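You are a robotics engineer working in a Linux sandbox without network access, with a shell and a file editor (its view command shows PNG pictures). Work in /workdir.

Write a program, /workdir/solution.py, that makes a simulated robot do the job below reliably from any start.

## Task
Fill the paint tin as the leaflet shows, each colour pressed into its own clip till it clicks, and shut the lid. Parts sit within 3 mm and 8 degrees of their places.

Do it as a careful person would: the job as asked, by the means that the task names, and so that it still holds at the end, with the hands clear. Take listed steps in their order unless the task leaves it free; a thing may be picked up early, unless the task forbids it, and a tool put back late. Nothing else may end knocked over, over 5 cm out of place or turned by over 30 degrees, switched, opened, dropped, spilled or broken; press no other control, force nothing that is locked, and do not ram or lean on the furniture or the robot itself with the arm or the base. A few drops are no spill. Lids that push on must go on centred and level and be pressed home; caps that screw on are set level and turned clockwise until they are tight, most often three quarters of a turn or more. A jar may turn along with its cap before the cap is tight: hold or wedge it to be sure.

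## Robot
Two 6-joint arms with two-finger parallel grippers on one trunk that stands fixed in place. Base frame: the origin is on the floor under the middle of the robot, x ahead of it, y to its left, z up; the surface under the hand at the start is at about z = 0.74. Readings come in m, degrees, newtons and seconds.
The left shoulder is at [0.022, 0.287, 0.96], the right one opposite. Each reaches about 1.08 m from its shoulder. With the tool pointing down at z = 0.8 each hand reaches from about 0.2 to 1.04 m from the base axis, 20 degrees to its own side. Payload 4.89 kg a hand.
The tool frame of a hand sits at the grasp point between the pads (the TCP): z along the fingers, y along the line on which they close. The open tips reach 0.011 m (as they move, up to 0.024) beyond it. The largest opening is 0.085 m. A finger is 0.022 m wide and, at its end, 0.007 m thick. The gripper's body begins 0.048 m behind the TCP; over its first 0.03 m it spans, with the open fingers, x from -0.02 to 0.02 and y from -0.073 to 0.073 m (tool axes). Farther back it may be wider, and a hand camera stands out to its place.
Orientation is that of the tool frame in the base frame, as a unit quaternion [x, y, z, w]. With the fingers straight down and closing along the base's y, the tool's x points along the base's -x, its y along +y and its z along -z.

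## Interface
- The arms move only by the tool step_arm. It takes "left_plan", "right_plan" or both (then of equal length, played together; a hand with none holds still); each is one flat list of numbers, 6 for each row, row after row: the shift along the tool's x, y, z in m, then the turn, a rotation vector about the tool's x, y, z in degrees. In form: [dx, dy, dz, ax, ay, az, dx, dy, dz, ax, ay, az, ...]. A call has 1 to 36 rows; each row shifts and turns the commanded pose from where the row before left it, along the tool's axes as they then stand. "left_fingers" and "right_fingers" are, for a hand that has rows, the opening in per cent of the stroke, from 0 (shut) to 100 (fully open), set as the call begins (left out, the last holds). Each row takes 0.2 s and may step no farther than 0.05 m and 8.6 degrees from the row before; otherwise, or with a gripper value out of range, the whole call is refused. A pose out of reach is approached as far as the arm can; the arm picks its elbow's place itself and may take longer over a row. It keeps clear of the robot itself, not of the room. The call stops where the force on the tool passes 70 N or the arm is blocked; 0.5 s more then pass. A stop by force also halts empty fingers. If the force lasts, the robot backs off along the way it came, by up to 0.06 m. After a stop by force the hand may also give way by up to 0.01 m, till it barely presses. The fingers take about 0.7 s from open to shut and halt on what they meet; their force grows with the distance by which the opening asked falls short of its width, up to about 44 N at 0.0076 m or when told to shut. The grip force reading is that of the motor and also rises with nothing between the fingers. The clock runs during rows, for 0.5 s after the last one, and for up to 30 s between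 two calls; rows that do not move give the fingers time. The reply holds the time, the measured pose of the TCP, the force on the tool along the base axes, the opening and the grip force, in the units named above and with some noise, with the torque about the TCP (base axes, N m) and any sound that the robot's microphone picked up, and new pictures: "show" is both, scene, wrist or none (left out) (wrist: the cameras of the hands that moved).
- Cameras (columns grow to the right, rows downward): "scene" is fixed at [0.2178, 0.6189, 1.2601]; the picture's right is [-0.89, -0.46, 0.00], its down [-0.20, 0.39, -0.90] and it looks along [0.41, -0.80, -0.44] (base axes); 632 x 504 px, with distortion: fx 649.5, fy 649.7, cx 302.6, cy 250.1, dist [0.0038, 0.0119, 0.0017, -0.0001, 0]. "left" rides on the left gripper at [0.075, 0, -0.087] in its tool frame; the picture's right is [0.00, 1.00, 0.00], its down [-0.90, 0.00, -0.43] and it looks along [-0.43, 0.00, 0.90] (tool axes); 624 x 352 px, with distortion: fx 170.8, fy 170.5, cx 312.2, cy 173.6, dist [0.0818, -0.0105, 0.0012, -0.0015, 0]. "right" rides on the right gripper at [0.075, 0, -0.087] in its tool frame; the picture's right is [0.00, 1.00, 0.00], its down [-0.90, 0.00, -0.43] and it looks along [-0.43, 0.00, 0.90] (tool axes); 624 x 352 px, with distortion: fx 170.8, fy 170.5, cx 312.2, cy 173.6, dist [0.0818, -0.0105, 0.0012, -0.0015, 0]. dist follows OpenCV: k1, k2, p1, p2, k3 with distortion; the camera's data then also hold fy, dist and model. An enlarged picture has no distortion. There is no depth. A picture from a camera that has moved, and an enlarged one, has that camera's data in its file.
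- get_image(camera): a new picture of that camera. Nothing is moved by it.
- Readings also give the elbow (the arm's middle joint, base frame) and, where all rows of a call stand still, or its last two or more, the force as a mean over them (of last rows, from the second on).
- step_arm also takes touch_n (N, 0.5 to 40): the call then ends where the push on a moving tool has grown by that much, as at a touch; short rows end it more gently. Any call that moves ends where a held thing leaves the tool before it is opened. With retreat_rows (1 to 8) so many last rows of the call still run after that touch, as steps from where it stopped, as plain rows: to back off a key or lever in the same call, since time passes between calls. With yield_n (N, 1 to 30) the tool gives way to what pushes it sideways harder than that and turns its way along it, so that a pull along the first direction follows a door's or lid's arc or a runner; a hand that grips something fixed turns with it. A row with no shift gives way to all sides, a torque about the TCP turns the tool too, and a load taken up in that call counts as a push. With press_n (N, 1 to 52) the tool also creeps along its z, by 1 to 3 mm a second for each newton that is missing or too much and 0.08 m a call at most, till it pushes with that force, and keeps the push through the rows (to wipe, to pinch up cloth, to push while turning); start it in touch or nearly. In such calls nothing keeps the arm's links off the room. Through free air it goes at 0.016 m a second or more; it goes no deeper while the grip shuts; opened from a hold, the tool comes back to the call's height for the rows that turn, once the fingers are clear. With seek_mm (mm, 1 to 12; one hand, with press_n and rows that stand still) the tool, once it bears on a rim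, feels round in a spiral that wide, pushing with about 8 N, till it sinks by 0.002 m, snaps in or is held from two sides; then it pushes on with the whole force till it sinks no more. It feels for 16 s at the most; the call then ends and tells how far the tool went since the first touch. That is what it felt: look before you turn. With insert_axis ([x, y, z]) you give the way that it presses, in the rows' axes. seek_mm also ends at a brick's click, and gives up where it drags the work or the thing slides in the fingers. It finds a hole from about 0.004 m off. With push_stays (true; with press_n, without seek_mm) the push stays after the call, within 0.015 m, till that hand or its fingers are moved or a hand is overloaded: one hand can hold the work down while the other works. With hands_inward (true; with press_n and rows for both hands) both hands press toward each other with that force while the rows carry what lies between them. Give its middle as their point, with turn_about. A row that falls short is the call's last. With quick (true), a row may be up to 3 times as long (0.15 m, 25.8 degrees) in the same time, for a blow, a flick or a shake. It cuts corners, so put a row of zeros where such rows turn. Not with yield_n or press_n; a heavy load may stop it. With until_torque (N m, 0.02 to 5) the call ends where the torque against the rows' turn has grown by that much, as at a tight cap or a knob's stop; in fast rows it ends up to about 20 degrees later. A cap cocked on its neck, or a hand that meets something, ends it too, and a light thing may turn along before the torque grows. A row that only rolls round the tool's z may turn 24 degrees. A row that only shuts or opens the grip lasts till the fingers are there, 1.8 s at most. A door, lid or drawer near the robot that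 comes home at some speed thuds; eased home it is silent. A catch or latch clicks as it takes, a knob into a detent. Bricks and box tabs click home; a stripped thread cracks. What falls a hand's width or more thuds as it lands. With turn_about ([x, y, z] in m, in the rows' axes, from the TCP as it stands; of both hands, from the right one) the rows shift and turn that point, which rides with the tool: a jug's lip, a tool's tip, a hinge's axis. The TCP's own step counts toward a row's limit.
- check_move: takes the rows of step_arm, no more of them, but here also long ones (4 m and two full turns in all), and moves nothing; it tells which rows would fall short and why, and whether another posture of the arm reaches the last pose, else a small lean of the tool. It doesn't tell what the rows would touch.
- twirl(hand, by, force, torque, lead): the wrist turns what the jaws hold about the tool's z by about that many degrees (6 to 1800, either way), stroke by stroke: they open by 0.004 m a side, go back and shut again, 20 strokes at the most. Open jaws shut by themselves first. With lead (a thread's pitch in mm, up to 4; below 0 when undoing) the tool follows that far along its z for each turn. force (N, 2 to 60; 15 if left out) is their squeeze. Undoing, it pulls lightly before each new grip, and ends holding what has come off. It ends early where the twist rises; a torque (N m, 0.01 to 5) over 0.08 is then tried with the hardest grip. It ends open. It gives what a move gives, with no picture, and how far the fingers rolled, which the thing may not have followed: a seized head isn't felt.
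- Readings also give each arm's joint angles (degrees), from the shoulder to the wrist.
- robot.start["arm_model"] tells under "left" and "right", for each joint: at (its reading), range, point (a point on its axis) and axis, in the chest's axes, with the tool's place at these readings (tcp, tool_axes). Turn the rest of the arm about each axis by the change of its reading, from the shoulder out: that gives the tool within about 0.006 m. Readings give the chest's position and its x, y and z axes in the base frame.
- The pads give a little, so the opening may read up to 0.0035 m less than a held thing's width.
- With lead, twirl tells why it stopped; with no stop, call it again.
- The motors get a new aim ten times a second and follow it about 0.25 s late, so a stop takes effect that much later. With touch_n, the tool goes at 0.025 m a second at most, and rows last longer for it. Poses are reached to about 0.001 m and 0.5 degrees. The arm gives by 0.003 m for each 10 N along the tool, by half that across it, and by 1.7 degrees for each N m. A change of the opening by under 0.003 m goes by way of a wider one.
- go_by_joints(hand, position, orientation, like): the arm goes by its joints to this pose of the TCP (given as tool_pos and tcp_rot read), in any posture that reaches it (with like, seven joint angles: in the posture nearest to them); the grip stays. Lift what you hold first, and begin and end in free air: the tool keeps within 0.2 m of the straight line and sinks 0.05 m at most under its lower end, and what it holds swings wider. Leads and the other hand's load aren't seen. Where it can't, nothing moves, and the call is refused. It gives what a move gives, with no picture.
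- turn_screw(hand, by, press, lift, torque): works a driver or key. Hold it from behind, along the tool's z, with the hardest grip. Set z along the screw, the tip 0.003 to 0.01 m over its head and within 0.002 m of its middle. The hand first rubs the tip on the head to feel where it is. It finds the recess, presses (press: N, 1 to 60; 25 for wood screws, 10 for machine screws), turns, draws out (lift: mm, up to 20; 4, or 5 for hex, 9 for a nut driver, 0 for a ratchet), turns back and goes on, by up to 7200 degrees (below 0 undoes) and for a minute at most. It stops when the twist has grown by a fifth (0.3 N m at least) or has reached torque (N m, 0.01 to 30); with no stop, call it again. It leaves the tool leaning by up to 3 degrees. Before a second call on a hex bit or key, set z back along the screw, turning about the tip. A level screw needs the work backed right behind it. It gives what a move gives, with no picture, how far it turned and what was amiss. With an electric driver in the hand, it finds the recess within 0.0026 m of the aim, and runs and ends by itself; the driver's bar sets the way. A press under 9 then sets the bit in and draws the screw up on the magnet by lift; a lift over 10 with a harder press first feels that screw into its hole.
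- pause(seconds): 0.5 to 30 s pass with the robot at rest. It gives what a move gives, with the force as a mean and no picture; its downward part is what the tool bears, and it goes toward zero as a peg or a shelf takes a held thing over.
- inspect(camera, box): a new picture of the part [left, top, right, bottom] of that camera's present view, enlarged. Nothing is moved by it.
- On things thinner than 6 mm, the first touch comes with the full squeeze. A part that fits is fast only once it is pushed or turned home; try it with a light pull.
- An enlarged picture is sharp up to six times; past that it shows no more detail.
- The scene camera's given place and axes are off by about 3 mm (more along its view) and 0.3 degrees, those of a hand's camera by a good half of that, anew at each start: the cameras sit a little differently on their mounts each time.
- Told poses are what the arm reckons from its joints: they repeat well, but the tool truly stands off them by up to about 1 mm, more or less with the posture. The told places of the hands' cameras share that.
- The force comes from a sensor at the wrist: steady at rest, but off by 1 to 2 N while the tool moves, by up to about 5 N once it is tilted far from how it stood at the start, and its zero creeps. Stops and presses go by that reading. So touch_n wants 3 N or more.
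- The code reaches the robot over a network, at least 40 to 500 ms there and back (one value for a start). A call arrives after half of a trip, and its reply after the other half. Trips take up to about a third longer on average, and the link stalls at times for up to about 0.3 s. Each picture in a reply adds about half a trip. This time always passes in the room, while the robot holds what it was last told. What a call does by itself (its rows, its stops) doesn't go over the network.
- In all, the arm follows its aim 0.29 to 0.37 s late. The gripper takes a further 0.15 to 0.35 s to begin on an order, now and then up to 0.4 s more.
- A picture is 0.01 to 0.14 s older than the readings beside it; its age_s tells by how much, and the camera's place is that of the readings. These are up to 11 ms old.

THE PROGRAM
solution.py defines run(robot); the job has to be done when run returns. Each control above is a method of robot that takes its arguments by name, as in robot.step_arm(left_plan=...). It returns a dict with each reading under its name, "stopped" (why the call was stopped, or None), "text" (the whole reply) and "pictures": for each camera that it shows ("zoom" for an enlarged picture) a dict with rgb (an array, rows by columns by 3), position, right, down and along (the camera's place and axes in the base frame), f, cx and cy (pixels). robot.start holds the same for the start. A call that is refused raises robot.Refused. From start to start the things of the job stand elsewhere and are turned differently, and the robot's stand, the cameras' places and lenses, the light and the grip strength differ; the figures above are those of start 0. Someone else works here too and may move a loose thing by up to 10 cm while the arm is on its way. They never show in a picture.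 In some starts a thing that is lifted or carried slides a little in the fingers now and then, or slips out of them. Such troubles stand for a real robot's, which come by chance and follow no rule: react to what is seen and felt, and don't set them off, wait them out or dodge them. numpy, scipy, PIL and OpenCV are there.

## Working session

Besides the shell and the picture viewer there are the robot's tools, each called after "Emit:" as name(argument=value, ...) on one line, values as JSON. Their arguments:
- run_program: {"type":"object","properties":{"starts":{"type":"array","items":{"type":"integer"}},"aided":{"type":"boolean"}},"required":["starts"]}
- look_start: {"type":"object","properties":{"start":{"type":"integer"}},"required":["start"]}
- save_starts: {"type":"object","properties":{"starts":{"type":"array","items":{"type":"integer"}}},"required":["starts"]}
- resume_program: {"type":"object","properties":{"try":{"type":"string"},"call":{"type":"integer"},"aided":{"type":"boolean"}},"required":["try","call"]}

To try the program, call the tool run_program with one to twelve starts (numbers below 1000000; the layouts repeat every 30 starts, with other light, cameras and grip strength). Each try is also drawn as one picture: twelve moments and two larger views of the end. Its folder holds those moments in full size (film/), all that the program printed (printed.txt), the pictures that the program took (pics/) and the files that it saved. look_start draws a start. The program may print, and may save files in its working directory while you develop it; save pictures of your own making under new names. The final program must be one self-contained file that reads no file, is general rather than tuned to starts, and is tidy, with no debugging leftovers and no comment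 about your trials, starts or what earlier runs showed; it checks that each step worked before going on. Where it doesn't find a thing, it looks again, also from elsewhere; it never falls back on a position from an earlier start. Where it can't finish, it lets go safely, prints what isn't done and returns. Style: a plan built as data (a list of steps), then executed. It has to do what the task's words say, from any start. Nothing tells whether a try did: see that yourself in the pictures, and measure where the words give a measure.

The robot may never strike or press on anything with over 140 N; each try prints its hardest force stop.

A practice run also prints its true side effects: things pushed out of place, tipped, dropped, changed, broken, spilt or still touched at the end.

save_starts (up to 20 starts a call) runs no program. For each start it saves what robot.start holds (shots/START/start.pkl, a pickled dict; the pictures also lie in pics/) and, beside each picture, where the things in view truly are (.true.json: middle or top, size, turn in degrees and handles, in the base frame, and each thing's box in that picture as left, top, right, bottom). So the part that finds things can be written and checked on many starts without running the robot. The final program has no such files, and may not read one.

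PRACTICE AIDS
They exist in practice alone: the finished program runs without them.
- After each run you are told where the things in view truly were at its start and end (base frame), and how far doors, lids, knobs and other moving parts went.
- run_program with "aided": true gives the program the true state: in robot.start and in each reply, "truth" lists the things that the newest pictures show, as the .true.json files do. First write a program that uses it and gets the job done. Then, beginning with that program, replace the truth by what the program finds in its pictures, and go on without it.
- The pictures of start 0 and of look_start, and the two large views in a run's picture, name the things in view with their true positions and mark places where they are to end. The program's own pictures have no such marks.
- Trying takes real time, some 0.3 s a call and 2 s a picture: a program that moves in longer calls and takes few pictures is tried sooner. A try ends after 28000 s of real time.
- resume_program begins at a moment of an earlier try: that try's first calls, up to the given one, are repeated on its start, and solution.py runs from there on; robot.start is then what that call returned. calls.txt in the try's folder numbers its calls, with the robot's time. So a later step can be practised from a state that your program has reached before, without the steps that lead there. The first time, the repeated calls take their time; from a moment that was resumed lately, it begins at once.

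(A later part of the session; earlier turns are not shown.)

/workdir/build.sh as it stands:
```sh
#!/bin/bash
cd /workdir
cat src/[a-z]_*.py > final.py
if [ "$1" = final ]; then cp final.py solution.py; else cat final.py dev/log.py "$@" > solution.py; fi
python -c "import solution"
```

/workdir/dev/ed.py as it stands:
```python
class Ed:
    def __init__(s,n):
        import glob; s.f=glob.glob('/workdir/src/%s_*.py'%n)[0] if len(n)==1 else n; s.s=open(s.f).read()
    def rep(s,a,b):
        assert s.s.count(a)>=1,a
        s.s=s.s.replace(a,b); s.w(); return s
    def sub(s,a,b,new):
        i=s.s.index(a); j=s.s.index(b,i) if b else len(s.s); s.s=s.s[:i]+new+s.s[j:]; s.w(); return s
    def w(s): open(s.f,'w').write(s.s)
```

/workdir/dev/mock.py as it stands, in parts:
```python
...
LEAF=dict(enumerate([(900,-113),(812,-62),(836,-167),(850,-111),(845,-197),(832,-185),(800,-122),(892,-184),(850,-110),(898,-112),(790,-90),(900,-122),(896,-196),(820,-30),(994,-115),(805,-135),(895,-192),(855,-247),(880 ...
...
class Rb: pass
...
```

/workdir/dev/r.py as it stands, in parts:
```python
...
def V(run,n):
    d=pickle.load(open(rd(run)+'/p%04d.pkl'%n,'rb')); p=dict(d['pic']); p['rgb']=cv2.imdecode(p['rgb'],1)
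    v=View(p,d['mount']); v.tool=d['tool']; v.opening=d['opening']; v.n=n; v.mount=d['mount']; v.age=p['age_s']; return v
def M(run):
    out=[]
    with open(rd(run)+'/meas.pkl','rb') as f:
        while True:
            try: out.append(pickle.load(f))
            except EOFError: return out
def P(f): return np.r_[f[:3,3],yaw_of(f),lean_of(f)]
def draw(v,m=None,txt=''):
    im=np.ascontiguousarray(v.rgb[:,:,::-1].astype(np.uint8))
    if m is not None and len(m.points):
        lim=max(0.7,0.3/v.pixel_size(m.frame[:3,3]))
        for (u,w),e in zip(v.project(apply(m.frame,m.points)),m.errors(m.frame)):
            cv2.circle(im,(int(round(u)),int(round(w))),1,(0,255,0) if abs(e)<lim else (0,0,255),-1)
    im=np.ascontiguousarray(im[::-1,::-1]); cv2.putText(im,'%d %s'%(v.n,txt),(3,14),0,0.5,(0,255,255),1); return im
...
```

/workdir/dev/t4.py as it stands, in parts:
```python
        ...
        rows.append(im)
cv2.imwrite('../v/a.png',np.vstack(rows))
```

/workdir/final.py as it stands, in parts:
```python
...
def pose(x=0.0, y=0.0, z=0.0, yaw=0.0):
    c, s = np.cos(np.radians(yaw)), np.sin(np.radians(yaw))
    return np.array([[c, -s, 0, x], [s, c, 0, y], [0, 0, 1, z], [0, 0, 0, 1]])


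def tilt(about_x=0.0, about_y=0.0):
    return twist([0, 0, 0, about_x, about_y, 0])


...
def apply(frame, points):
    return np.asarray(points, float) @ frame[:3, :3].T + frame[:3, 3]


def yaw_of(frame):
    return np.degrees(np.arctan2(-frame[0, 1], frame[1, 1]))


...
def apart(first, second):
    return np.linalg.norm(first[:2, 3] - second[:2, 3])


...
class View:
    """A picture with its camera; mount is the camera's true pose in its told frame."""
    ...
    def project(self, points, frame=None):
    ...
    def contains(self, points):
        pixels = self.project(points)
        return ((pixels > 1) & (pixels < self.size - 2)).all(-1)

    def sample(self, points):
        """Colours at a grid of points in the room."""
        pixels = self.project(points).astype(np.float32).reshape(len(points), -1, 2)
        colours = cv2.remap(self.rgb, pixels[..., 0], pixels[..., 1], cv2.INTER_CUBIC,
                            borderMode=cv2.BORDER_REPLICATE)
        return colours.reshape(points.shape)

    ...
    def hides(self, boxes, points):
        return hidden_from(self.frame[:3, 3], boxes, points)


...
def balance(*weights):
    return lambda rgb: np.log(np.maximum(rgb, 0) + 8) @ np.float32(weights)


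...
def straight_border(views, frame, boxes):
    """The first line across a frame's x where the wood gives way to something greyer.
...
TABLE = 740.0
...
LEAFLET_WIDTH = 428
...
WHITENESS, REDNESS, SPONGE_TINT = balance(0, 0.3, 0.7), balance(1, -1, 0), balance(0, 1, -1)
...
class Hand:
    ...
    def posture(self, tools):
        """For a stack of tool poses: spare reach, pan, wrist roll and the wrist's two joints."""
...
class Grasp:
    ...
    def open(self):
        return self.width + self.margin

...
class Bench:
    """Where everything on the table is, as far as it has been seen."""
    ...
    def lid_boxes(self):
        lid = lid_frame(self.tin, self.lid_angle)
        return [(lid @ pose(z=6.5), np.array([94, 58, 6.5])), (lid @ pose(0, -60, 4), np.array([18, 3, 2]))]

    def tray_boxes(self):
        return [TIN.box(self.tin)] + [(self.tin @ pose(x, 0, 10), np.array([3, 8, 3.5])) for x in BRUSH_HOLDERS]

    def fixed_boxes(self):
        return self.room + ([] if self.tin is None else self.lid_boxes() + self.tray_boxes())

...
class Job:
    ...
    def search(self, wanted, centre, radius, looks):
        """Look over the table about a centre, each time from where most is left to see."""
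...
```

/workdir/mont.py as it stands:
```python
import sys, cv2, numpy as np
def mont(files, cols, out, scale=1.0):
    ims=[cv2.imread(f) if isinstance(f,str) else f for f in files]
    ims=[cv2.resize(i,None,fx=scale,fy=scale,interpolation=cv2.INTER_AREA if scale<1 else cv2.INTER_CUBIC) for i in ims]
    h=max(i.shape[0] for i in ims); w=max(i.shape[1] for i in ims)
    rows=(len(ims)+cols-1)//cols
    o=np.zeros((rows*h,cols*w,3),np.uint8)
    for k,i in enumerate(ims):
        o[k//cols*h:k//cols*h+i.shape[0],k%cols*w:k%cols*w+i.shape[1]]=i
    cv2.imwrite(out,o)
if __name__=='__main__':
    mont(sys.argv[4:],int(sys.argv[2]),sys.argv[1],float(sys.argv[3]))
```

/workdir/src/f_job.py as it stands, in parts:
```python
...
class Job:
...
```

View /workdir/v/a.png

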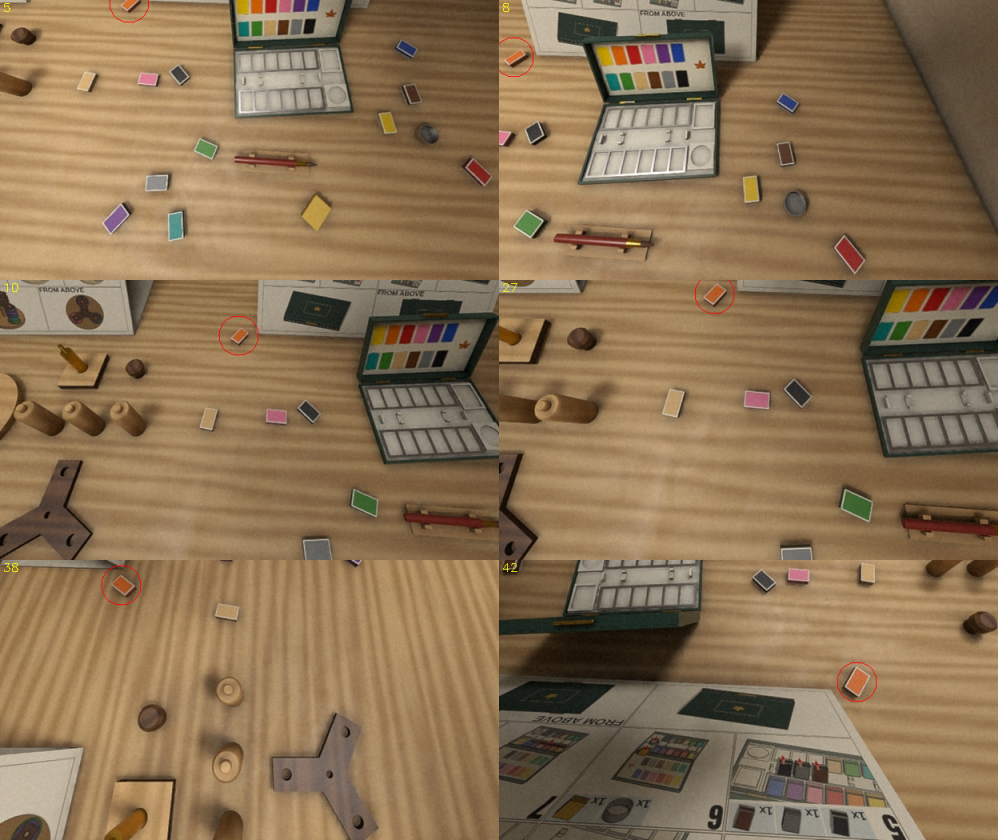

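```bash
cd /workdir/dev && cat > t21.py <<'E'
from r import *
from mock import LEAF
import re,os
for d in sorted(glob.glob('/workdir/runs/0[12]*_start*')):
    run=os.path.basename(d)
    if not os.path.exists(d+'/log.txt'): continue
    log=open(d+'/log.txt').read()
    m=re.search(r'^ *(\d+) +[\d.]+ map_room',log,re.M)
    if not m: continue
    last=int(m.group(1))
    try: ms=[x for x in M(run) if x['kind']=='tin' and x['n']<=last]
    except Exception as e: continue
    tin=max(ms,key=lambda x:x['share'])['frame']; used={x['n'] for x in ms}
    views=[]
    for n in range(1,last+1):
        if os.path.exists(d+'/p%04d.pkl'%n) and n not in used:
            try: v=V(run,n)
            except Exception: continue
            if v.tool[2,3]>1080: views.append(v)
    if len(views)<3: continue
    b=Bench([]); b.tin=tin; x,y,_=tin[:3,3]
    blinds=[(f,h+8) for f,h in b.fixed_boxes()]
    r=straight_border(views,pose(x+60,y,TABLE),blinds)
    if r is None: print(run,None); continue
    dist,ys,votes=r
    fits=np.convolve(votes,np.ones(LEAFLET_WIDTH//4),'same'); mid=ys[fits>=fits.max()-1]
    s=int(run.split('start')[1].split('_')[0])%30
    print('%-14s'%run[:14],LEAF[s],'%4.0f %4.0f ptp %3.0f'%(x+60+dist,y+mid.mean(),np.ptp(mid)),''.join('-.#'[int(v)+1] for v in votes[::3]))
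E
python t21.py
```

```text
012_start52    (810, -103)  800  -98 ptp  12 ----------------------------###################.......###########---------------------######..
013_start0     (900, -113)  897 -112 ptp   8 ---------------------------##############...............#######---------------------##########
014_start0     (900, -113)  897 -112 ptp   8 ---------------------------##############...............#######---------------------##########Traceback (most recent call last):
  File "/workdir/dev/t21.py", line 13, in <module>
    tin=max(ms,key=lambda x:x['share'])['frame']; used={x['n'] for x in ms}
        ~~~^^^^^^^^^^^^^^^^^^^^^^^^^^^^
ValueError: max() iterable argument is empty
```

```bash
cd /workdir/dev && sed -i 's/    tin=max(ms/    if not ms: continue\n    tin=max(ms/' t21.py && python t21.py
```

```text
012_start52    (810, -103)  800  -98 ptp  12 ----------------------------###################.......###########---------------------######..
013_start0     (900, -113)  897 -112 ptp   8 ---------------------------##############...............#######---------------------##########
014_start0     (900, -113)  897 -112 ptp   8 ---------------------------##############...............#######---------------------##########
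016_start12    (896, -196)  898 -204 ptp   4 --------------------######################............##-----------------------------#########
016_start13    (820, -30) 1042 -283 ptp  36 .................##.#.##########............#######...............#.................#.........
016_start17    (855, -247)  849 -240 ptp   8 ---------------------####################################----------------------------#########
016_start22    (810, -103)  802  -96 ptp  16 ----------------------------###################.......###########--------------------#######..
017_start33    (850, -111)  850 -120 ptp  12 ----------------------------------#####################################----------------------#
017_start35    (832, -185)  830 -117 ptp   0 -------------------------------------###............#####################--------------#######
017_start37    (892, -184)  884 -187 ptp  16 ----------------------------------#####################################-----------------------
017_start39    (898, -112)  892 -118 ptp  12 --------------------------------#####################################---------------------####
017_start44    (994, -115)  990 -113 ptp   0 ----------------------------#############................######----------------------#########
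017_start53    (796, -108)  798 -119 ptp  16 -----------------------------##############..........#############----------------------######
018_start4     (845, -197)  837 -218 ptp  40 -----------------------############################-...---------##-----------------###########
019_start14    (994, -115)  990 -114 ptp   0 ----------------------------#############................######----------------------#########
019_start5     (832, -185)  832 -118 ptp   0 -------------------------------------###............#####################--------------#######
019_start9     (898, -112)  890 -120 ptp   8 --------------------------------####################################----------------------####
020_start10    (790, -90)  781 -170 ptp 128 -------------------------------#############...........--------------------------------------.
020_start11    (900, -122)  897 -119 ptp   4 -----------------------------##############.............#########---------------------########
020_start15    (805, -135)  799 -143 ptp  12 ------------------------#####################################------###---------------#######..
020_start6     (800, -122)  789  -76 ptp  68 -----------------------------##---------##############################---------------------###
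021_start15    (805, -135)  799 -143 ptp  12 ------------------------#####################################------###---------------#######..
022_start63    (850, -111)  849 -117 ptp  16 ----------------------------------#####################################----------------------#
022_start69    (898, -112)  890 -120 ptp   8 --------------------------------####################################----------------------####
022_start74    (994, -115)  990 -114 ptp   0 ----------------------------#############................######----------------------#########
022_start76    (895, -192)  893 -129 ptp  24 ----------------------------------------.............#####################---------------#####
022_start78    (880, -87)  871  -87 ptp   4 ---------------------------########################.......#####-----------------------------..
022_start79    (785, -210)  785 -192 ptp   8 ......-------------------------------...............#######################-------------------
022_start80    (798, -73)  796  -77 ptp   8 --------------------------------##############........###############------------------#######
022_start81    (905, -135)  901 -141 ptp   4 ---------------------------####################################------------------------#######
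022_start85    (798, -162)  799 -165 ptp   4 ---------------------------------####################################----------------------###
022_start87    (906, -141)  903 -141 ptp   4 --------------------------################.............#######------------------------########
022_start88    (796, -121)  792 -126 ptp  12 -------------------------#####################################----------------------#######...
```

```bash
cd /workdir/dev && cat > sv.py <<'E'
from r import *
from mock import LEAF
import re,os
def surveys():
  for d in sorted(glob.glob('/workdir/runs/0[1-9]*_start*')):
    run=os.path.basename(d)
    if not os.path.exists(d+'/log.txt'): continue
    log=open(d+'/log.txt').read()
    m=re.search(r'^ *(\d+) +[\d.]+ map_room',log,re.M)
    if not m: continue
    last=int(m.group(1))
    try: ms=[x for x in M(run) if x['kind']=='tin' and x['n']<=last]
    except Exception as e: continue
    if not ms: continue
    tin=max(ms,key=lambda x:x['share'])['frame']; used={x['n'] for x in ms}
    if yaw_of(tin)>0: tin=min([x for x in ms if yaw_of(x['frame'])<0],key=lambda x:apart(x['frame'],tin))['frame']
    views=[]
    for n in range(1,last+1):
        if os.path.exists(d+'/p%04d.pkl'%n) and n not in used:
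            try: v=V(run,n)
            except Exception: continue
            if v.tool[2,3]>1080: views.append(v)
    if len(views)<3: continue
    s=int(run.split('start')[1].split('_')[0])%30
    yield run,s,tin,views
if __name__=='__main__':
    ims=[]
    for run,s,tin,views in surveys():
        if any(run.startswith(a) for a in sys.argv[1:]):
            ims+=[draw(v,None,run) for v in views[:3]]
    mont(ims,3,'/workdir/v/a.png',0.7)
E
python sv.py 016_start13 017_start35 020_start10 020_start6 018_start4
```

```text
(no output)
```

View /workdir/v/a.png

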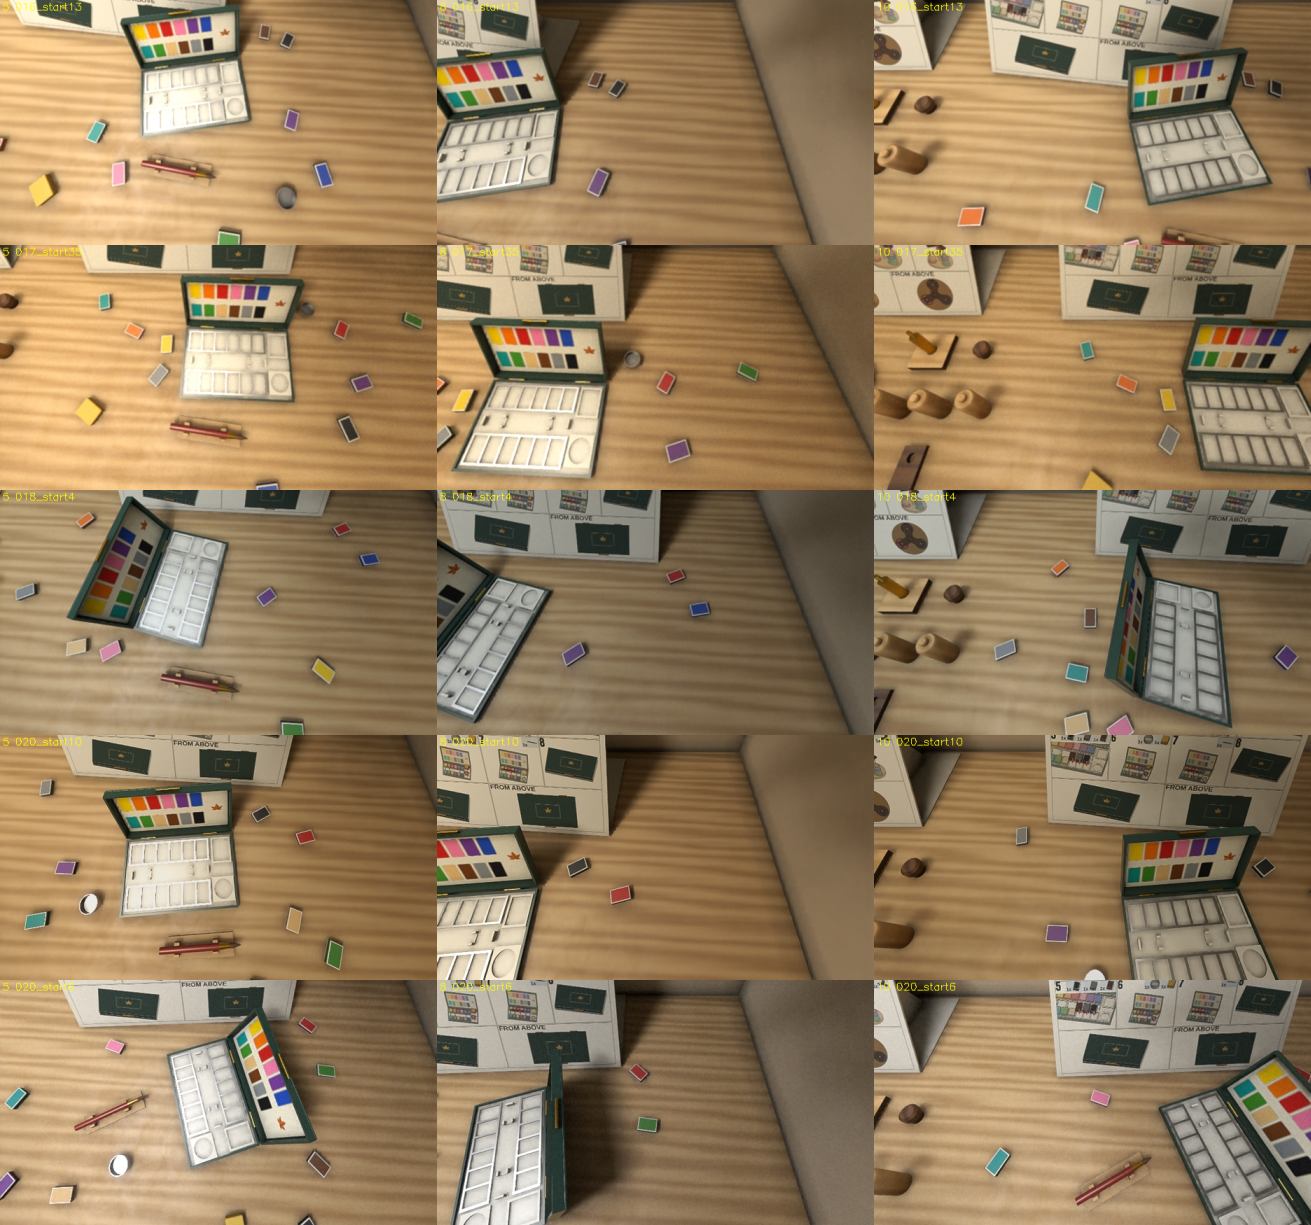

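```bash
cd /workdir/dev && cat > t22.py <<'E'
from sv import *
ims=[]
for run,s,tin,views in surveys():
    if run[:11] in ('022_start85','022_start81'):
        x,y={'022_start85':(799,-165),'022_start81':(901,-141)}[run[:11]]
        board=pose(x,y,TABLE)@tilt(about_y=30)
        u,w=np.meshgrid(np.arange(260,-260,-0.5),np.arange(200,-20,-0.5))
        pts=apply(board,np.stack([0*u,u,w],-1))
        v=views[2]
        im=np.ascontiguousarray((v.sample(pts)*v.contains(pts)[...,None]).clip(0,255).astype(np.uint8)[:,:,::-1])
        for a in range(-250,251,50): cv2.line(im,(int((260-a)*2),400),(int((260-a)*2),440),(0,0,255),1); cv2.putText(im,str(a),(int((260-a)*2),430),0,0.4,(0,0,255))
        for a in range(0,200,25): cv2.line(im,(0,(200-a)*2),(90,(200-a)*2),(0,0,255),1); cv2.putText(im,str(a),(0,(200-a)*2),0,0.4,(0,0,255))
        ims.append(im)
cv2.imwrite('../v/a.png',np.vstack(ims))
E
python t22.py; python -c "
import json;d=json.load(open('/workdir/shots/13/pics/000_scene.true.json'));print(str(d)[:1500])"
```

```text
{'time_s': 0.0, 'things': [{'name': 'paint tin', 'centre': [0.694, -0.134, 0.747], 'size': [0.188, 0.116, 0.014], 'yaw': -82.0, 'tilt': 0, 'foot_top_z': [0.74, 0.754], 'box': [255, 266, 350, 311]}, {'name': 'travel brush', 'centre': [0.578, -0.118, 0.754], 'size': [0.12, 0.009, 0.009], 'yaw': -100.0, 'tilt': 7, 'foot_top_z': [0.749, 0.759], 'box': [318, 293, 365, 311]}, {'name': 'dabbing pad', 'centre': [0.552, 0.091, 0.747], 'size': [0.026, 0.034, 0.014], 'yaw': -50.0, 'tilt': 0, 'foot_top_z': [0.74, 0.754], 'box': [269, 339, 289, 353]}, {'name': 'water dipper', 'centre': [0.542, -0.282, 0.747], 'size': [0.028, 0.028, 0.015], 'yaw': 57.0, 'tilt': 0, 'foot_top_z': [0.74, 0.755], 'box': [398, 279, 411, 290]}, {'name': 'watercolour block', 'centre': [0.461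, -0.039, 0.746], 'size': [0.019, 0.03, 0.012], 'yaw': -29.0, 'tilt': 0, 'foot_top_z': [0.74, 0.752], 'box': [356, 330, 376, 343]}, {'name': 'watercolour block', 'centre': [0.613, 0.195, 0.746], 'size': [0.019, 0.03, 0.012], 'yaw': -179.0, 'tilt': 0, 'foot_top_z': [0.74, 0.752], 'box': [201, 349, 221, 365]}, {'name': 'watercolour block', 'centre': [0.415, -0.261, 0.746], 'size': [0.019, 0.03, 0.012], 'yaw': 167.0, 'tilt': 0, 'foot_top_z': [0.74, 0.752], 'box': [444, 299, 461, 311]}, {'name': 'watercolour block', 'centre': [0.573, -0.023, 0.746], 'size': [0.019, 0.03, 0.012], 'yaw': -80.0, 'tilt': 0, 'foot_top_z': [0.74, 0.752], 'box': [303, 315, 322, 327]}, {'name': 'watercolour block', 'centre': [0.652, -0.306, 0.746], 'size'
```

View /workdir/v/a.png

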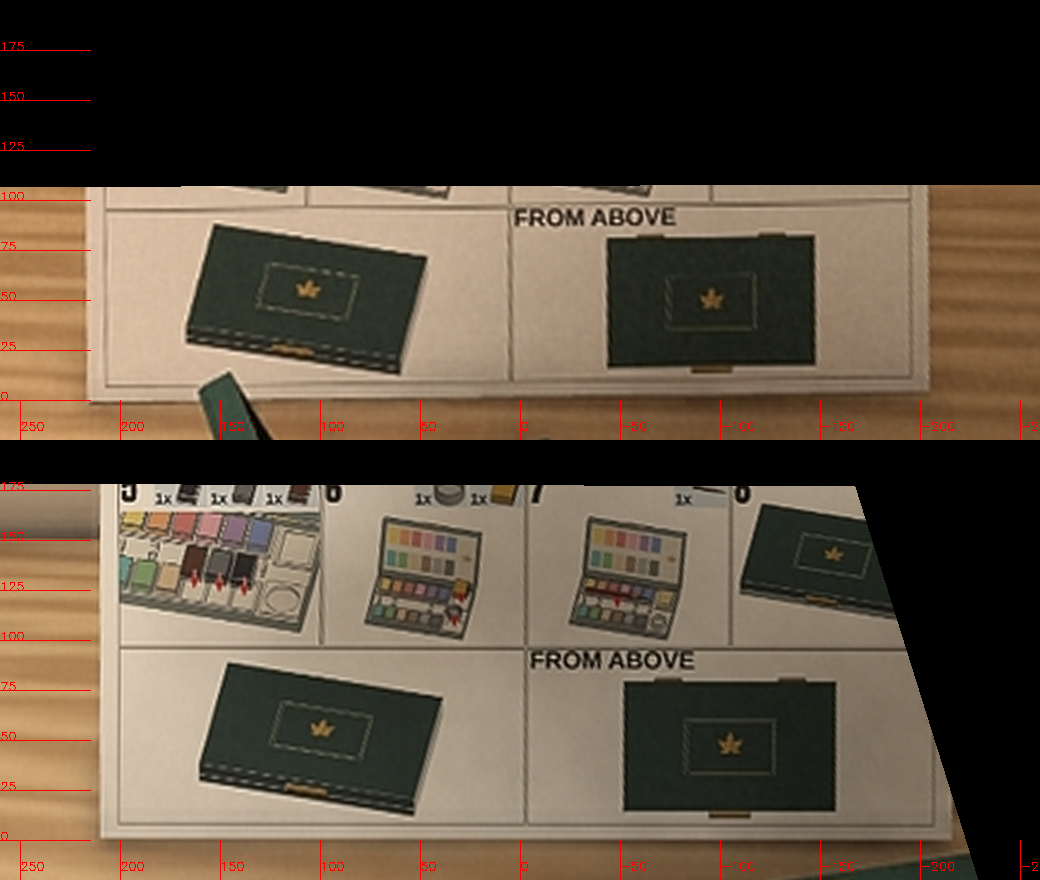

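```bash
cd /workdir/dev && cat > /tmp/e.py <<'E'
from ed import Ed
e=Ed('c')
e.rep("LEAFLET_WIDTH = 428\n","LEAFLET_LEAN = tilt(about_y=30)\nLEAFLET_HALF = np.array([20, 216, 153])\n")
e.rep('''def fallen_guesses(''','''def locate_leaflet(views, near, boxes):
    """The middle of the leaflet's foot, by where its paper borders on the table and on its two lowest pictures."""
    pairs = [[(y, 8), (y, -8)] for y in range(-200, 201, 25)]
    pairs += [[(side * paper, z), (side * other, z)] for side in (-1, 1) for z in (28, 48, 68)
              for paper, other in ((204, 220), (168, 140), (36, 64))]
    points = apply(LEAFLET_LEAN, np.pad(pairs, ((0, 0), (0, 0), (1, 0))))
    for step, reach_x, reach_y, turn in ((12, 216, 360, 12), (3, 12, 12, 4)):
        frames = np.array([pose(x, y) @ near @ pose(yaw=yaw) for x, y, yaw in product(
            range(-reach_x, reach_x + 1, step), range(-reach_y, reach_y + 1, step), range(-turn, turn + 1, step // 3))])
        places = np.einsum('nij,klj->nkli', frames[:, :3, :3], points) + frames[:, None, None, :3, 3]
        votes = 0
        for view in views:
            tints = PAPER_TINT(view.sample(places))
            shown = view.contains(places).all(2) & ~view.hides(boxes, places[:, :, 1])
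            votes = votes + shown * np.tanh(8 * (tints[..., 0] - tints[..., 1] - 0.15))
        scores = np.clip(votes, -1, 1).mean(1)
        best = frames[scores > scores.max() - 0.02 * (step < 12) - 1e-9]
        near = pose(*best[:, :3, 3].mean(0), np.mean([yaw_of(frame) for frame in best]))
    return near, scores.max()


def fallen_guesses(''')
e.rep("WHITENESS, REDNESS, SPONGE_TINT = balance(0, 0.3, 0.7), balance(1, -1, 0), balance(0, 1, -1)\n","WHITENESS, REDNESS = balance(0, 0.3, 0.7), balance(1, -1, 0)\nSPONGE_TINT, PAPER_TINT = balance(0, 1, -1), balance(-0.6, 0, 1)\n")
E
PYTHONPATH=. python /tmp/e.py && ../build.sh && cat > t23.py <<'E'
from sv import *
import time
ims=[]
for run,s,tin,views in surveys():
    b=Bench([]); b.tin=tin; x,y,_=tin[:3,3]; t=time.process_time()
    blinds=[(f,h+5) for f,h in [b.lid_boxes()[0],b.tray_boxes()[0]]]
    f,sc=locate_leaflet(views,pose(x+260,y,TABLE),blinds)
    print('%-14s'%run[:14],LEAF[s],P(f),'%.2f'%sc,'%.1fs'%(time.process_time()-t),f[:2,3]-tin[:2,3],flush=True)
E
python t23.py
```

```text
012_start52    (810, -103) [nan nan nan nan  0.] 0.00 2.5s [nan nan]
013_start0     (900, -113) [nan nan nan nan  0.] 0.00 2.3s [nan nan]
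014_start0     (900, -113) [nan nan nan nan  0.] 0.00 2.4s [nan nan]
016_start12    (896, -196) [nan nan nan nan  0.] 0.00 2.4s [nan nan]
016_start13    (820, -30) [nan nan nan nan  0.] 0.00 2.4s [nan nan]
016_start17    (855, -247) [nan nan nan nan  0.] 0.00 2.4s [nan nan]
016_start22    (810, -103) [nan nan nan nan  0.] 0.00 1.8s [nan nan]
017_start33    (850, -111) [nan nan nan nan  0.] 0.00 1.6s [nan nan]
017_start35    (832, -185) [nan nan nan nan  0.] 0.00 2.0s [nan nan]
017_start37    (892, -184) [nan nan nan nan  0.] 0.00 1.9s [nan nan]
017_start39    (898, -112) [nan nan nan nan  0.] 0.00 1.8s [nan nan]
017_start44    (994, -115) [nan nan nan nan  0.] 0.00 1.8s [nan nan]
017_start53    (796, -108) [nan nan nan nan  0.] 0.00 1.8s [nan nan]
018_start4     (845, -197) [nan nan nan nan  0.] 0.00 1.7s [nan nan]
019_start14    (994, -115) [nan nan nan nan  0.] 0.00 2.1s [nan nan]
019_start5     (832, -185) [nan nan nan nan  0.] 0.00 2.1s [nan nan]
019_start9     (898, -112) [nan nan nan nan  0.] 0.00 1.8s [nan nan]
020_start10    (790, -90) [nan nan nan nan  0.] 0.00 2.0s [nan nan]
020_start11    (900, -122) [nan nan nan nan  0.] 0.00 2.5s [nan nan]
020_start15    (805, -135) [nan nan nan nan  0.] 0.00 2.4s [nan nan]
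020_start6     (800, -122) [nan nan nan nan  0.] 0.00 2.0s [nan nan]
021_start15    (805, -135) [nan nan nan nan  0.] 0.00 2.3s [nan nan]
022_start63    (850, -111) [nan nan nan nan  0.] 0.00 2.1s [nan nan]
022_start69    (898, -112) [nan nan nan nan  0.] 0.00 2.2s [nan nan]
022_start74    (994, -115) [nan nan nan nan  0.] 0.00 2.2s [nan nan]
022_start76    (895, -192) [nan nan nan nan  0.] 0.00 1.6s [nan nan]
022_start78    (880, -87) [nan nan nan nan  0.] 0.00 1.5s [nan nan]
022_start79    (785, -210) [nan nan nan nan  0.] 0.00 1.8s [nan nan]
022_start80    (798, -73) [nan nan nan nan  0.] 0.00 1.7s [nan nan]
022_start81    (905, -135) [nan nan nan nan  0.] 0.00 1.6s [nan nan]
022_start85    (798, -162) [nan nan nan nan  0.] 0.00 1.6s [nan nan]
022_start87    (906, -141) [nan nan nan nan  0.] 0.00 1.9s [nan nan]
022_start88    (796, -121) [nan nan nan nan  0.] 0.00 2.0s [nan nan]/workdir/final.py:678: RuntimeWarning: Mean of empty slice.
  near = pose(*best[:, :3, 3].mean(0), np.mean([yaw_of(frame) for frame in best]))
numpy/_core/_methods.py:136: RuntimeWarning: invalid value encountered in divide
  ret = um.true_divide(
numpy/_core/fromnumeric.py:3860: RuntimeWarning: Mean of empty slice.
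  return _methods._mean(a, axis=axis, dtype=dtype,
numpy/_core/_methods.py:144: RuntimeWarning: invalid value encountered in scalar divide
  ret = ret.dtype.type(ret / rcount)
```

```bash
cd /workdir/dev && cat > /tmp/e.py <<'E'
from ed import Ed
e=Ed('c')
e.rep("best = frames[scores > scores.max() - 0.02 * (step < 12) - 1e-9]","best = frames[scores >= scores.max() - slack]")
e.rep("for step, reach_x, reach_y, turn in ((12, 216, 360, 12), (3, 12, 12, 4)):","for step, reach_x, reach_y, turn, slack in ((12, 216, 360, 12, 0), (3, 12, 12, 4, 0.03)):")
E
PYTHONPATH=. python /tmp/e.py && ../build.sh && python t23.py
```

```text
012_start52    (810, -103) [806.33 -93.74 740.    -1.2    0.  ] 0.99 1.6s [177.2  -1.8]
013_start0     (900, -113) [ 900.57 -107.79  740.     -1.41    0.  ] 0.73 1.5s [134.18 -23.47]
014_start0     (900, -113) [ 901.51 -107.15  740.     -1.35    0.  ] 0.73 1.4s [135.06 -22.94]
016_start12    (896, -196) [ 898.78 -194.86  740.     -0.48    0.  ] 0.83 1.7s [173.56 -96.78]
016_start13    (820, -30) [816.44  26.52 740.    -6.32   0.  ] 0.60 1.6s [123.64 159.41]
016_start17    (855, -247) [ 850.66 -238.74  740.     -0.17    0.  ] 1.00 1.5s [138.75 -98.75]
016_start22    (810, -103) [806.93 -93.83 740.    -1.4    0.  ] 0.97 1.4s [176.   -5.4]
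017_start33    (850, -111) [ 856.12 -116.16  740.      0.      0.  ] 0.92 1.5s [191.  63.]
017_start35    (832, -185) [ 834.2  -117.74  740.     -0.6     0.  ] 0.88 1.4s [179.   95.4]
017_start37    (892, -184) [ 888.15 -191.96  740.      1.62    0.  ] 0.96 1.4s [122.75  54.75]
017_start39    (898, -112) [ 896.9  -110.99  740.     -2.39    0.  ] 0.93 1.4s [131.17  49.33]
017_start44    (994, -115) [ 991.7  -105.77  740.     -2.4     0.  ] 0.44 1.4s [124.4 -12.6]
017_start53    (796, -108) [ 800.41 -113.88  740.     -0.06    0.  ] 0.91 1.5s [167.38  12.75]
018_start4     (845, -197) [ 845.12 -184.24  740.     -3.33    0.  ] 1.00 1.5s [149.   -66.14]
019_start14    (994, -115) [ 991.41 -108.32  740.     -2.29    0.  ] 0.43 1.5s [122.   -14.57]
019_start5     (832, -185) [ 832.78 -121.6   740.     -0.85    0.  ] 0.85 1.4s [175.85  92.55]
019_start9     (898, -112) [ 895.82 -109.7   740.     -2.73    0.  ] 0.96 1.5s [148.18  43.73]
020_start10    (790, -90) [791.75 -93.63 740.    -4.08   0.  ] 0.90 1.5s [168.    20.75]
020_start11    (900, -122) [ 898.51 -115.74  740.     -0.67    0.  ] 0.81 1.4s [164.8  -2.6]
020_start15    (805, -135) [ 801.08 -139.    740.     -1.06    0.  ] 1.00 1.4s [128.94 -53.25]
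020_start6     (800, -122) [ 795.77 -113.66  740.      2.11    0.  ] 1.00 1.5s [139.33  52.17]
021_start15    (805, -135) [ 800.59 -137.95  740.     -1.      0.  ] 1.00 1.5s [149.35 -44.12]
022_start63    (850, -111) [ 852.97 -115.76  740.      0.4     0.  ] 0.93 1.5s [188.6  60.6]
022_start69    (898, -112) [ 896.9  -111.78  740.     -2.48    0.  ] 0.93 1.4s [131.    48.86]
022_start74    (994, -115) [ 989.56 -108.84  740.     -2.07    0.  ] 0.42 1.5s [121.  -15.2]
022_start76    (895, -192) [ 890.4  -193.63  740.     -2.5     0.  ] 0.76 2.1s [150.8   51.45]
022_start78    (880, -87) [874.29 -81.39 740.    -1.     0.  ] 0.93 1.7s [130.4 -24. ]
022_start79    (785, -210) [ 794.86 -205.05  740.      3.32    0.  ] 0.82 1.5s [140.79 103.26]
022_start80    (798, -73) [798.67 -80.58 740.     0.35   0.  ] 0.95 1.4s [173.88  36.35]
022_start81    (905, -135) [ 902.92 -134.52  740.      0.41    0.  ] 0.99 1.5s [147.41 -16.24]
022_start85    (798, -162) [ 800.01 -164.08  740.     -0.43    0.  ] 1.00 1.5s [180.5   47.14]
022_start87    (906, -141) [ 907.57 -134.87  740.     -1.      0.  ] 0.81 1.5s [164.  -31.5]
022_start88    (796, -121) [ 795.64 -125.03  740.      0.57    0.  ] 1.00 1.5s [158.   -44.43]
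```

```bash
cd /workdir/dev && cat > t24.py <<'E'
from sv import *
ims=[]
for run,s,tin,views in surveys():
    if run[:11] not in ('016_start13','022_start74','022_start76'): continue
    b=Bench([]); b.tin=tin; x,y,_=tin[:3,3]
    blinds=[(f,h+5) for f,h in [b.lid_boxes()[0],b.tray_boxes()[0]]]
    f,sc=locate_leaflet(views,pose(x+260,y,TABLE),blinds)
    sv=View(pickle.load(open(f'/workdir/shots/{s}/start.pkl','rb'))['pictures']['scene'])
    for v in views[1:]+[sv]:
        im=np.ascontiguousarray(v.rgb[:,:,::-1].astype(np.uint8))
        px=v.project(apply(f@LEAFLET_LEAN,[[0,-212,0],[0,212,0],[0,212,300],[0,-212,300]]))
        cv2.polylines(im,[np.int32(px)],True,(0,0,255),1); ims.append(im if v is sv else np.ascontiguousarray(im[::-1,::-1]))
mont(ims,3,'/workdir/v/a.png',0.7)
E
python t24.py
```

```text
(no output)
```

View /workdir/v/a.png

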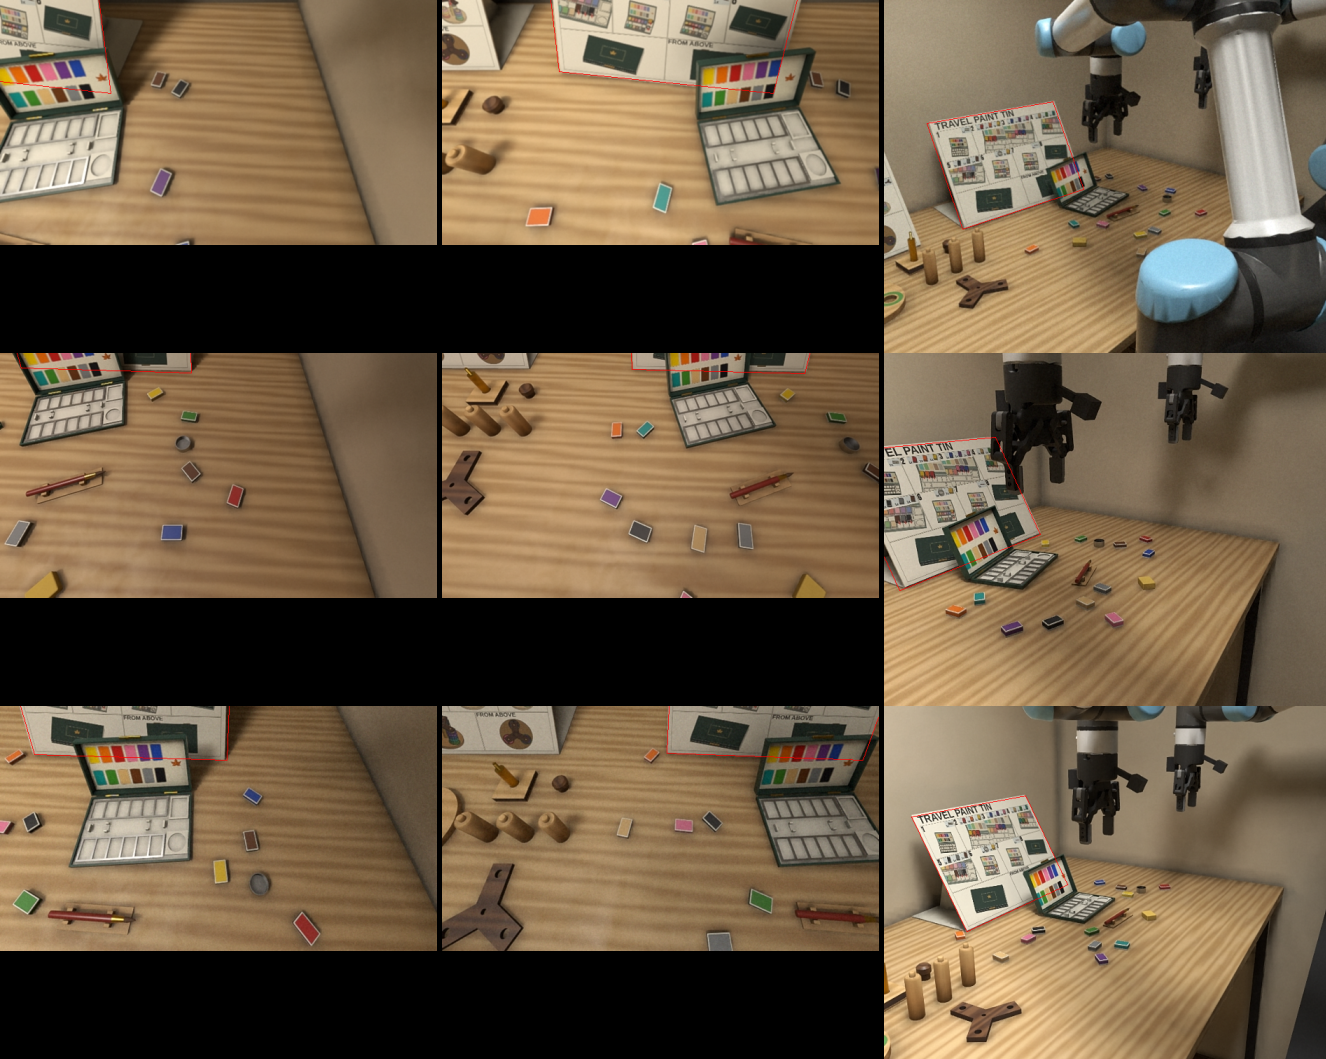

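```bash
cd /workdir/dev && grep -n "def map_room" -A 20 ../src/f_job.py | head -30; cat > t25.py <<'E'
from mock import *
for s in [84]+list(range(30)):
    rb=Rb(); rb.start=pickle.load(open(f'/workdir/shots/{s}/start.pkl','rb')); job=Job(rb)
    print(s,[(P(h.tool)[:3].round(),[round(float(a[0])) for a in h.posture(h.tool[None])[:3]]) for h in job.hands])
E
python t25.py
```

```text
87:    def map_room(self, views):
88-        x, y, _ = self.bench.tin[:3, 3]
89-        blinds = [(frame, half + 8) for frame, half in self.bench.fixed_boxes()]
90-        foot = straight_border(views, pose(x + 60, y, TABLE), blinds)
91-        if foot is None:
92-            return False
93-        distance, ys, votes = foot
94-        fits = np.convolve(votes, np.ones(LEAFLET_WIDTH // 4), 'same')
95-        middles = ys[fits >= fits.max() - 1]
96-        board = pose(x + 60 + distance, y + middles.mean(), TABLE) @ tilt(about_y=30) @ pose(20, 0, 153)
97-        self.bench.room = [(board, np.array([20, (LEAFLET_WIDTH + np.ptp(middles)) / 2, 153]))]
98-        outward = pose(x, y - 200, TABLE, -90)
99-        wall = straight_border(views, outward, blinds + self.bench.room)
100-        if wall is not None:
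101-            self.bench.room.append((outward @ pose(wall[0] + 100), np.array([100, 1000, 1000])))
102-        return True
103-
104-    def missing(self):
105-        held = self.held and self.held.part
106-        return [part for part in self.bench.parts.values() if self.bench.place_of(part) is None and part is not held]
107-
84 [(array([ 344., -443., 1064.]), [-5, -33, 33]), (array([559., -34., 977.]), [198, -31, 31])]
0 [(array([ 484., -378., 1006.]), [136, -13, 13]), (array([ 542.,  144., 1066.]), [257, -16, 16])]
1 [(array([ 499., -397.,  989.]), [149, -15, 15]), (array([ 554.,   86., 1059.]), [228, -21, 21])]
2 [(array([ 410., -382.,  994.]), [61, -16, 16]), (array([ 548.,  116., 1032.]), [260, -18, 18])]
3 [(array([ 502., -439., 1039.]), [152, -20, 20]), (array([ 554.,   83., 1018.]), [248, -21, 21])]
4 [(array([ 610., -489., 1026.]), [264, -21, 21]), (array([ 642.,   77., 1005.]), [185, -19, 19])]
5 [(array([ 403., -514., 1069.]), [66, -37, 38]), (array([ 561.,   10., 1032.]), [198, -27, 28])]
6 [(array([ 411., -381.,  987.]), [63, -16, 16]), (array([ 550.,  110., 1056.]), [243, -19, 19])]
7 [(array([ 590., -457., 1070.]), [242, -19, 19]), (array([ 653.,   31., 1000.]), [157, -22, 22])]
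8 [(array([ 443., -430., 1073.]), [93, -22, 22]), (array([ 555.,   81., 1034.]), [238, -22, 22])]
9 [(array([ 684., -414.,  980.]), [244, -12, 12]), (array([628.,  48., 983.]), [192, -22, 22])]
10 [(array([ 424., -367., 1032.]), [78, -13, 13]), (array([646.,  29., 982.]), [169, -23, 23])]
11 [(array([ 678., -392.,  990.]), [245, -10, 10]), (array([ 607.,  110., 1046.]), [207, -17, 17])]
12 [(array([ 450., -334., 1000.]), [109, -7, 7]), (array([ 552.,   99., 1004.]), [265, -20, 20])]
13 [(array([ 450., -334., 1046.]), [109, -7, 7]), (array([ 560.,  -17., 1000.]), [199, -30, 30])]
14 [(array([ 614., -383., 1021.]), [265, -10, 10]), (array([647.,  99., 991.]), [198, -17, 17])]
15 [(array([ 377., -414., 1000.]), [27, -24, 24]), (array([ 558.,   52., 1043.]), [217, -24, 24])]
16 [(array([ 523., -419., 1008.]), [174, -17, 17]), (array([ 560.,   -2., 1006.]), [205, -28, 28])]
17 [(array([ 594., -492., 1023.]), [248, -22, 22]), (array([ 559.,   37., 1077.]), [189, -25, 25])]
18 [(array([ 420., -372., 1022.]), [73, -14, 14]), (array([ 555.,   77., 1032.]), [237, -22, 22])]
19 [(array([ 444., -517., 1073.]), [105, -34, 34]), (array([ 560.,   15., 1022.]), [207, -27, 27])]
20 [(array([ 528., -411., 1064.]), [178, -15, 16]), (array([647.,  13., 978.]), [162, -24, 24])]
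21 [(array([ 513., -400., 1042.]), [163, -15, 15]), (array([ 644.,   54., 1008.]), [171, -21, 21])]
22 [(array([ 449., -392.,  988.]), [100, -16, 16]), (array([ 560.,    4., 1020.]), [201, -28, 28])]
23 [(array([ 572., -425., 1052.]), [222, -16, 16]), (array([ 593.,   76., 1030.]), [211, -21, 21])]
24 [(array([ 356., -433., 1039.]), [7, -29, 29]), (array([ 560.,   12., 1025.]), [203, -27, 27])]
25 [(array([ 449., -495., 1074.]), [106, -31, 31]), (array([645.,  55., 988.]), [181, -21, 21])]
26 [(array([ 484., -402., 1067.]), [133, -16, 16]), (array([ 557.,   64., 1036.]), [228, -23, 23])]
27 [(array([ 582., -334., 1002.]), [240, -5, 5]), (array([612., 132., 984.]), [244, -15, 15])]
28 [(array([ 399., -393.,  984.]), [50, -19, 19]), (array([ 556.,   67., 1031.]), [232, -23, 23])]
29 [(array([ 417., -375., 1017.]), [69, -15, 15]), (array([ 558.,   52., 1062.]), [206, -24, 24])]
```

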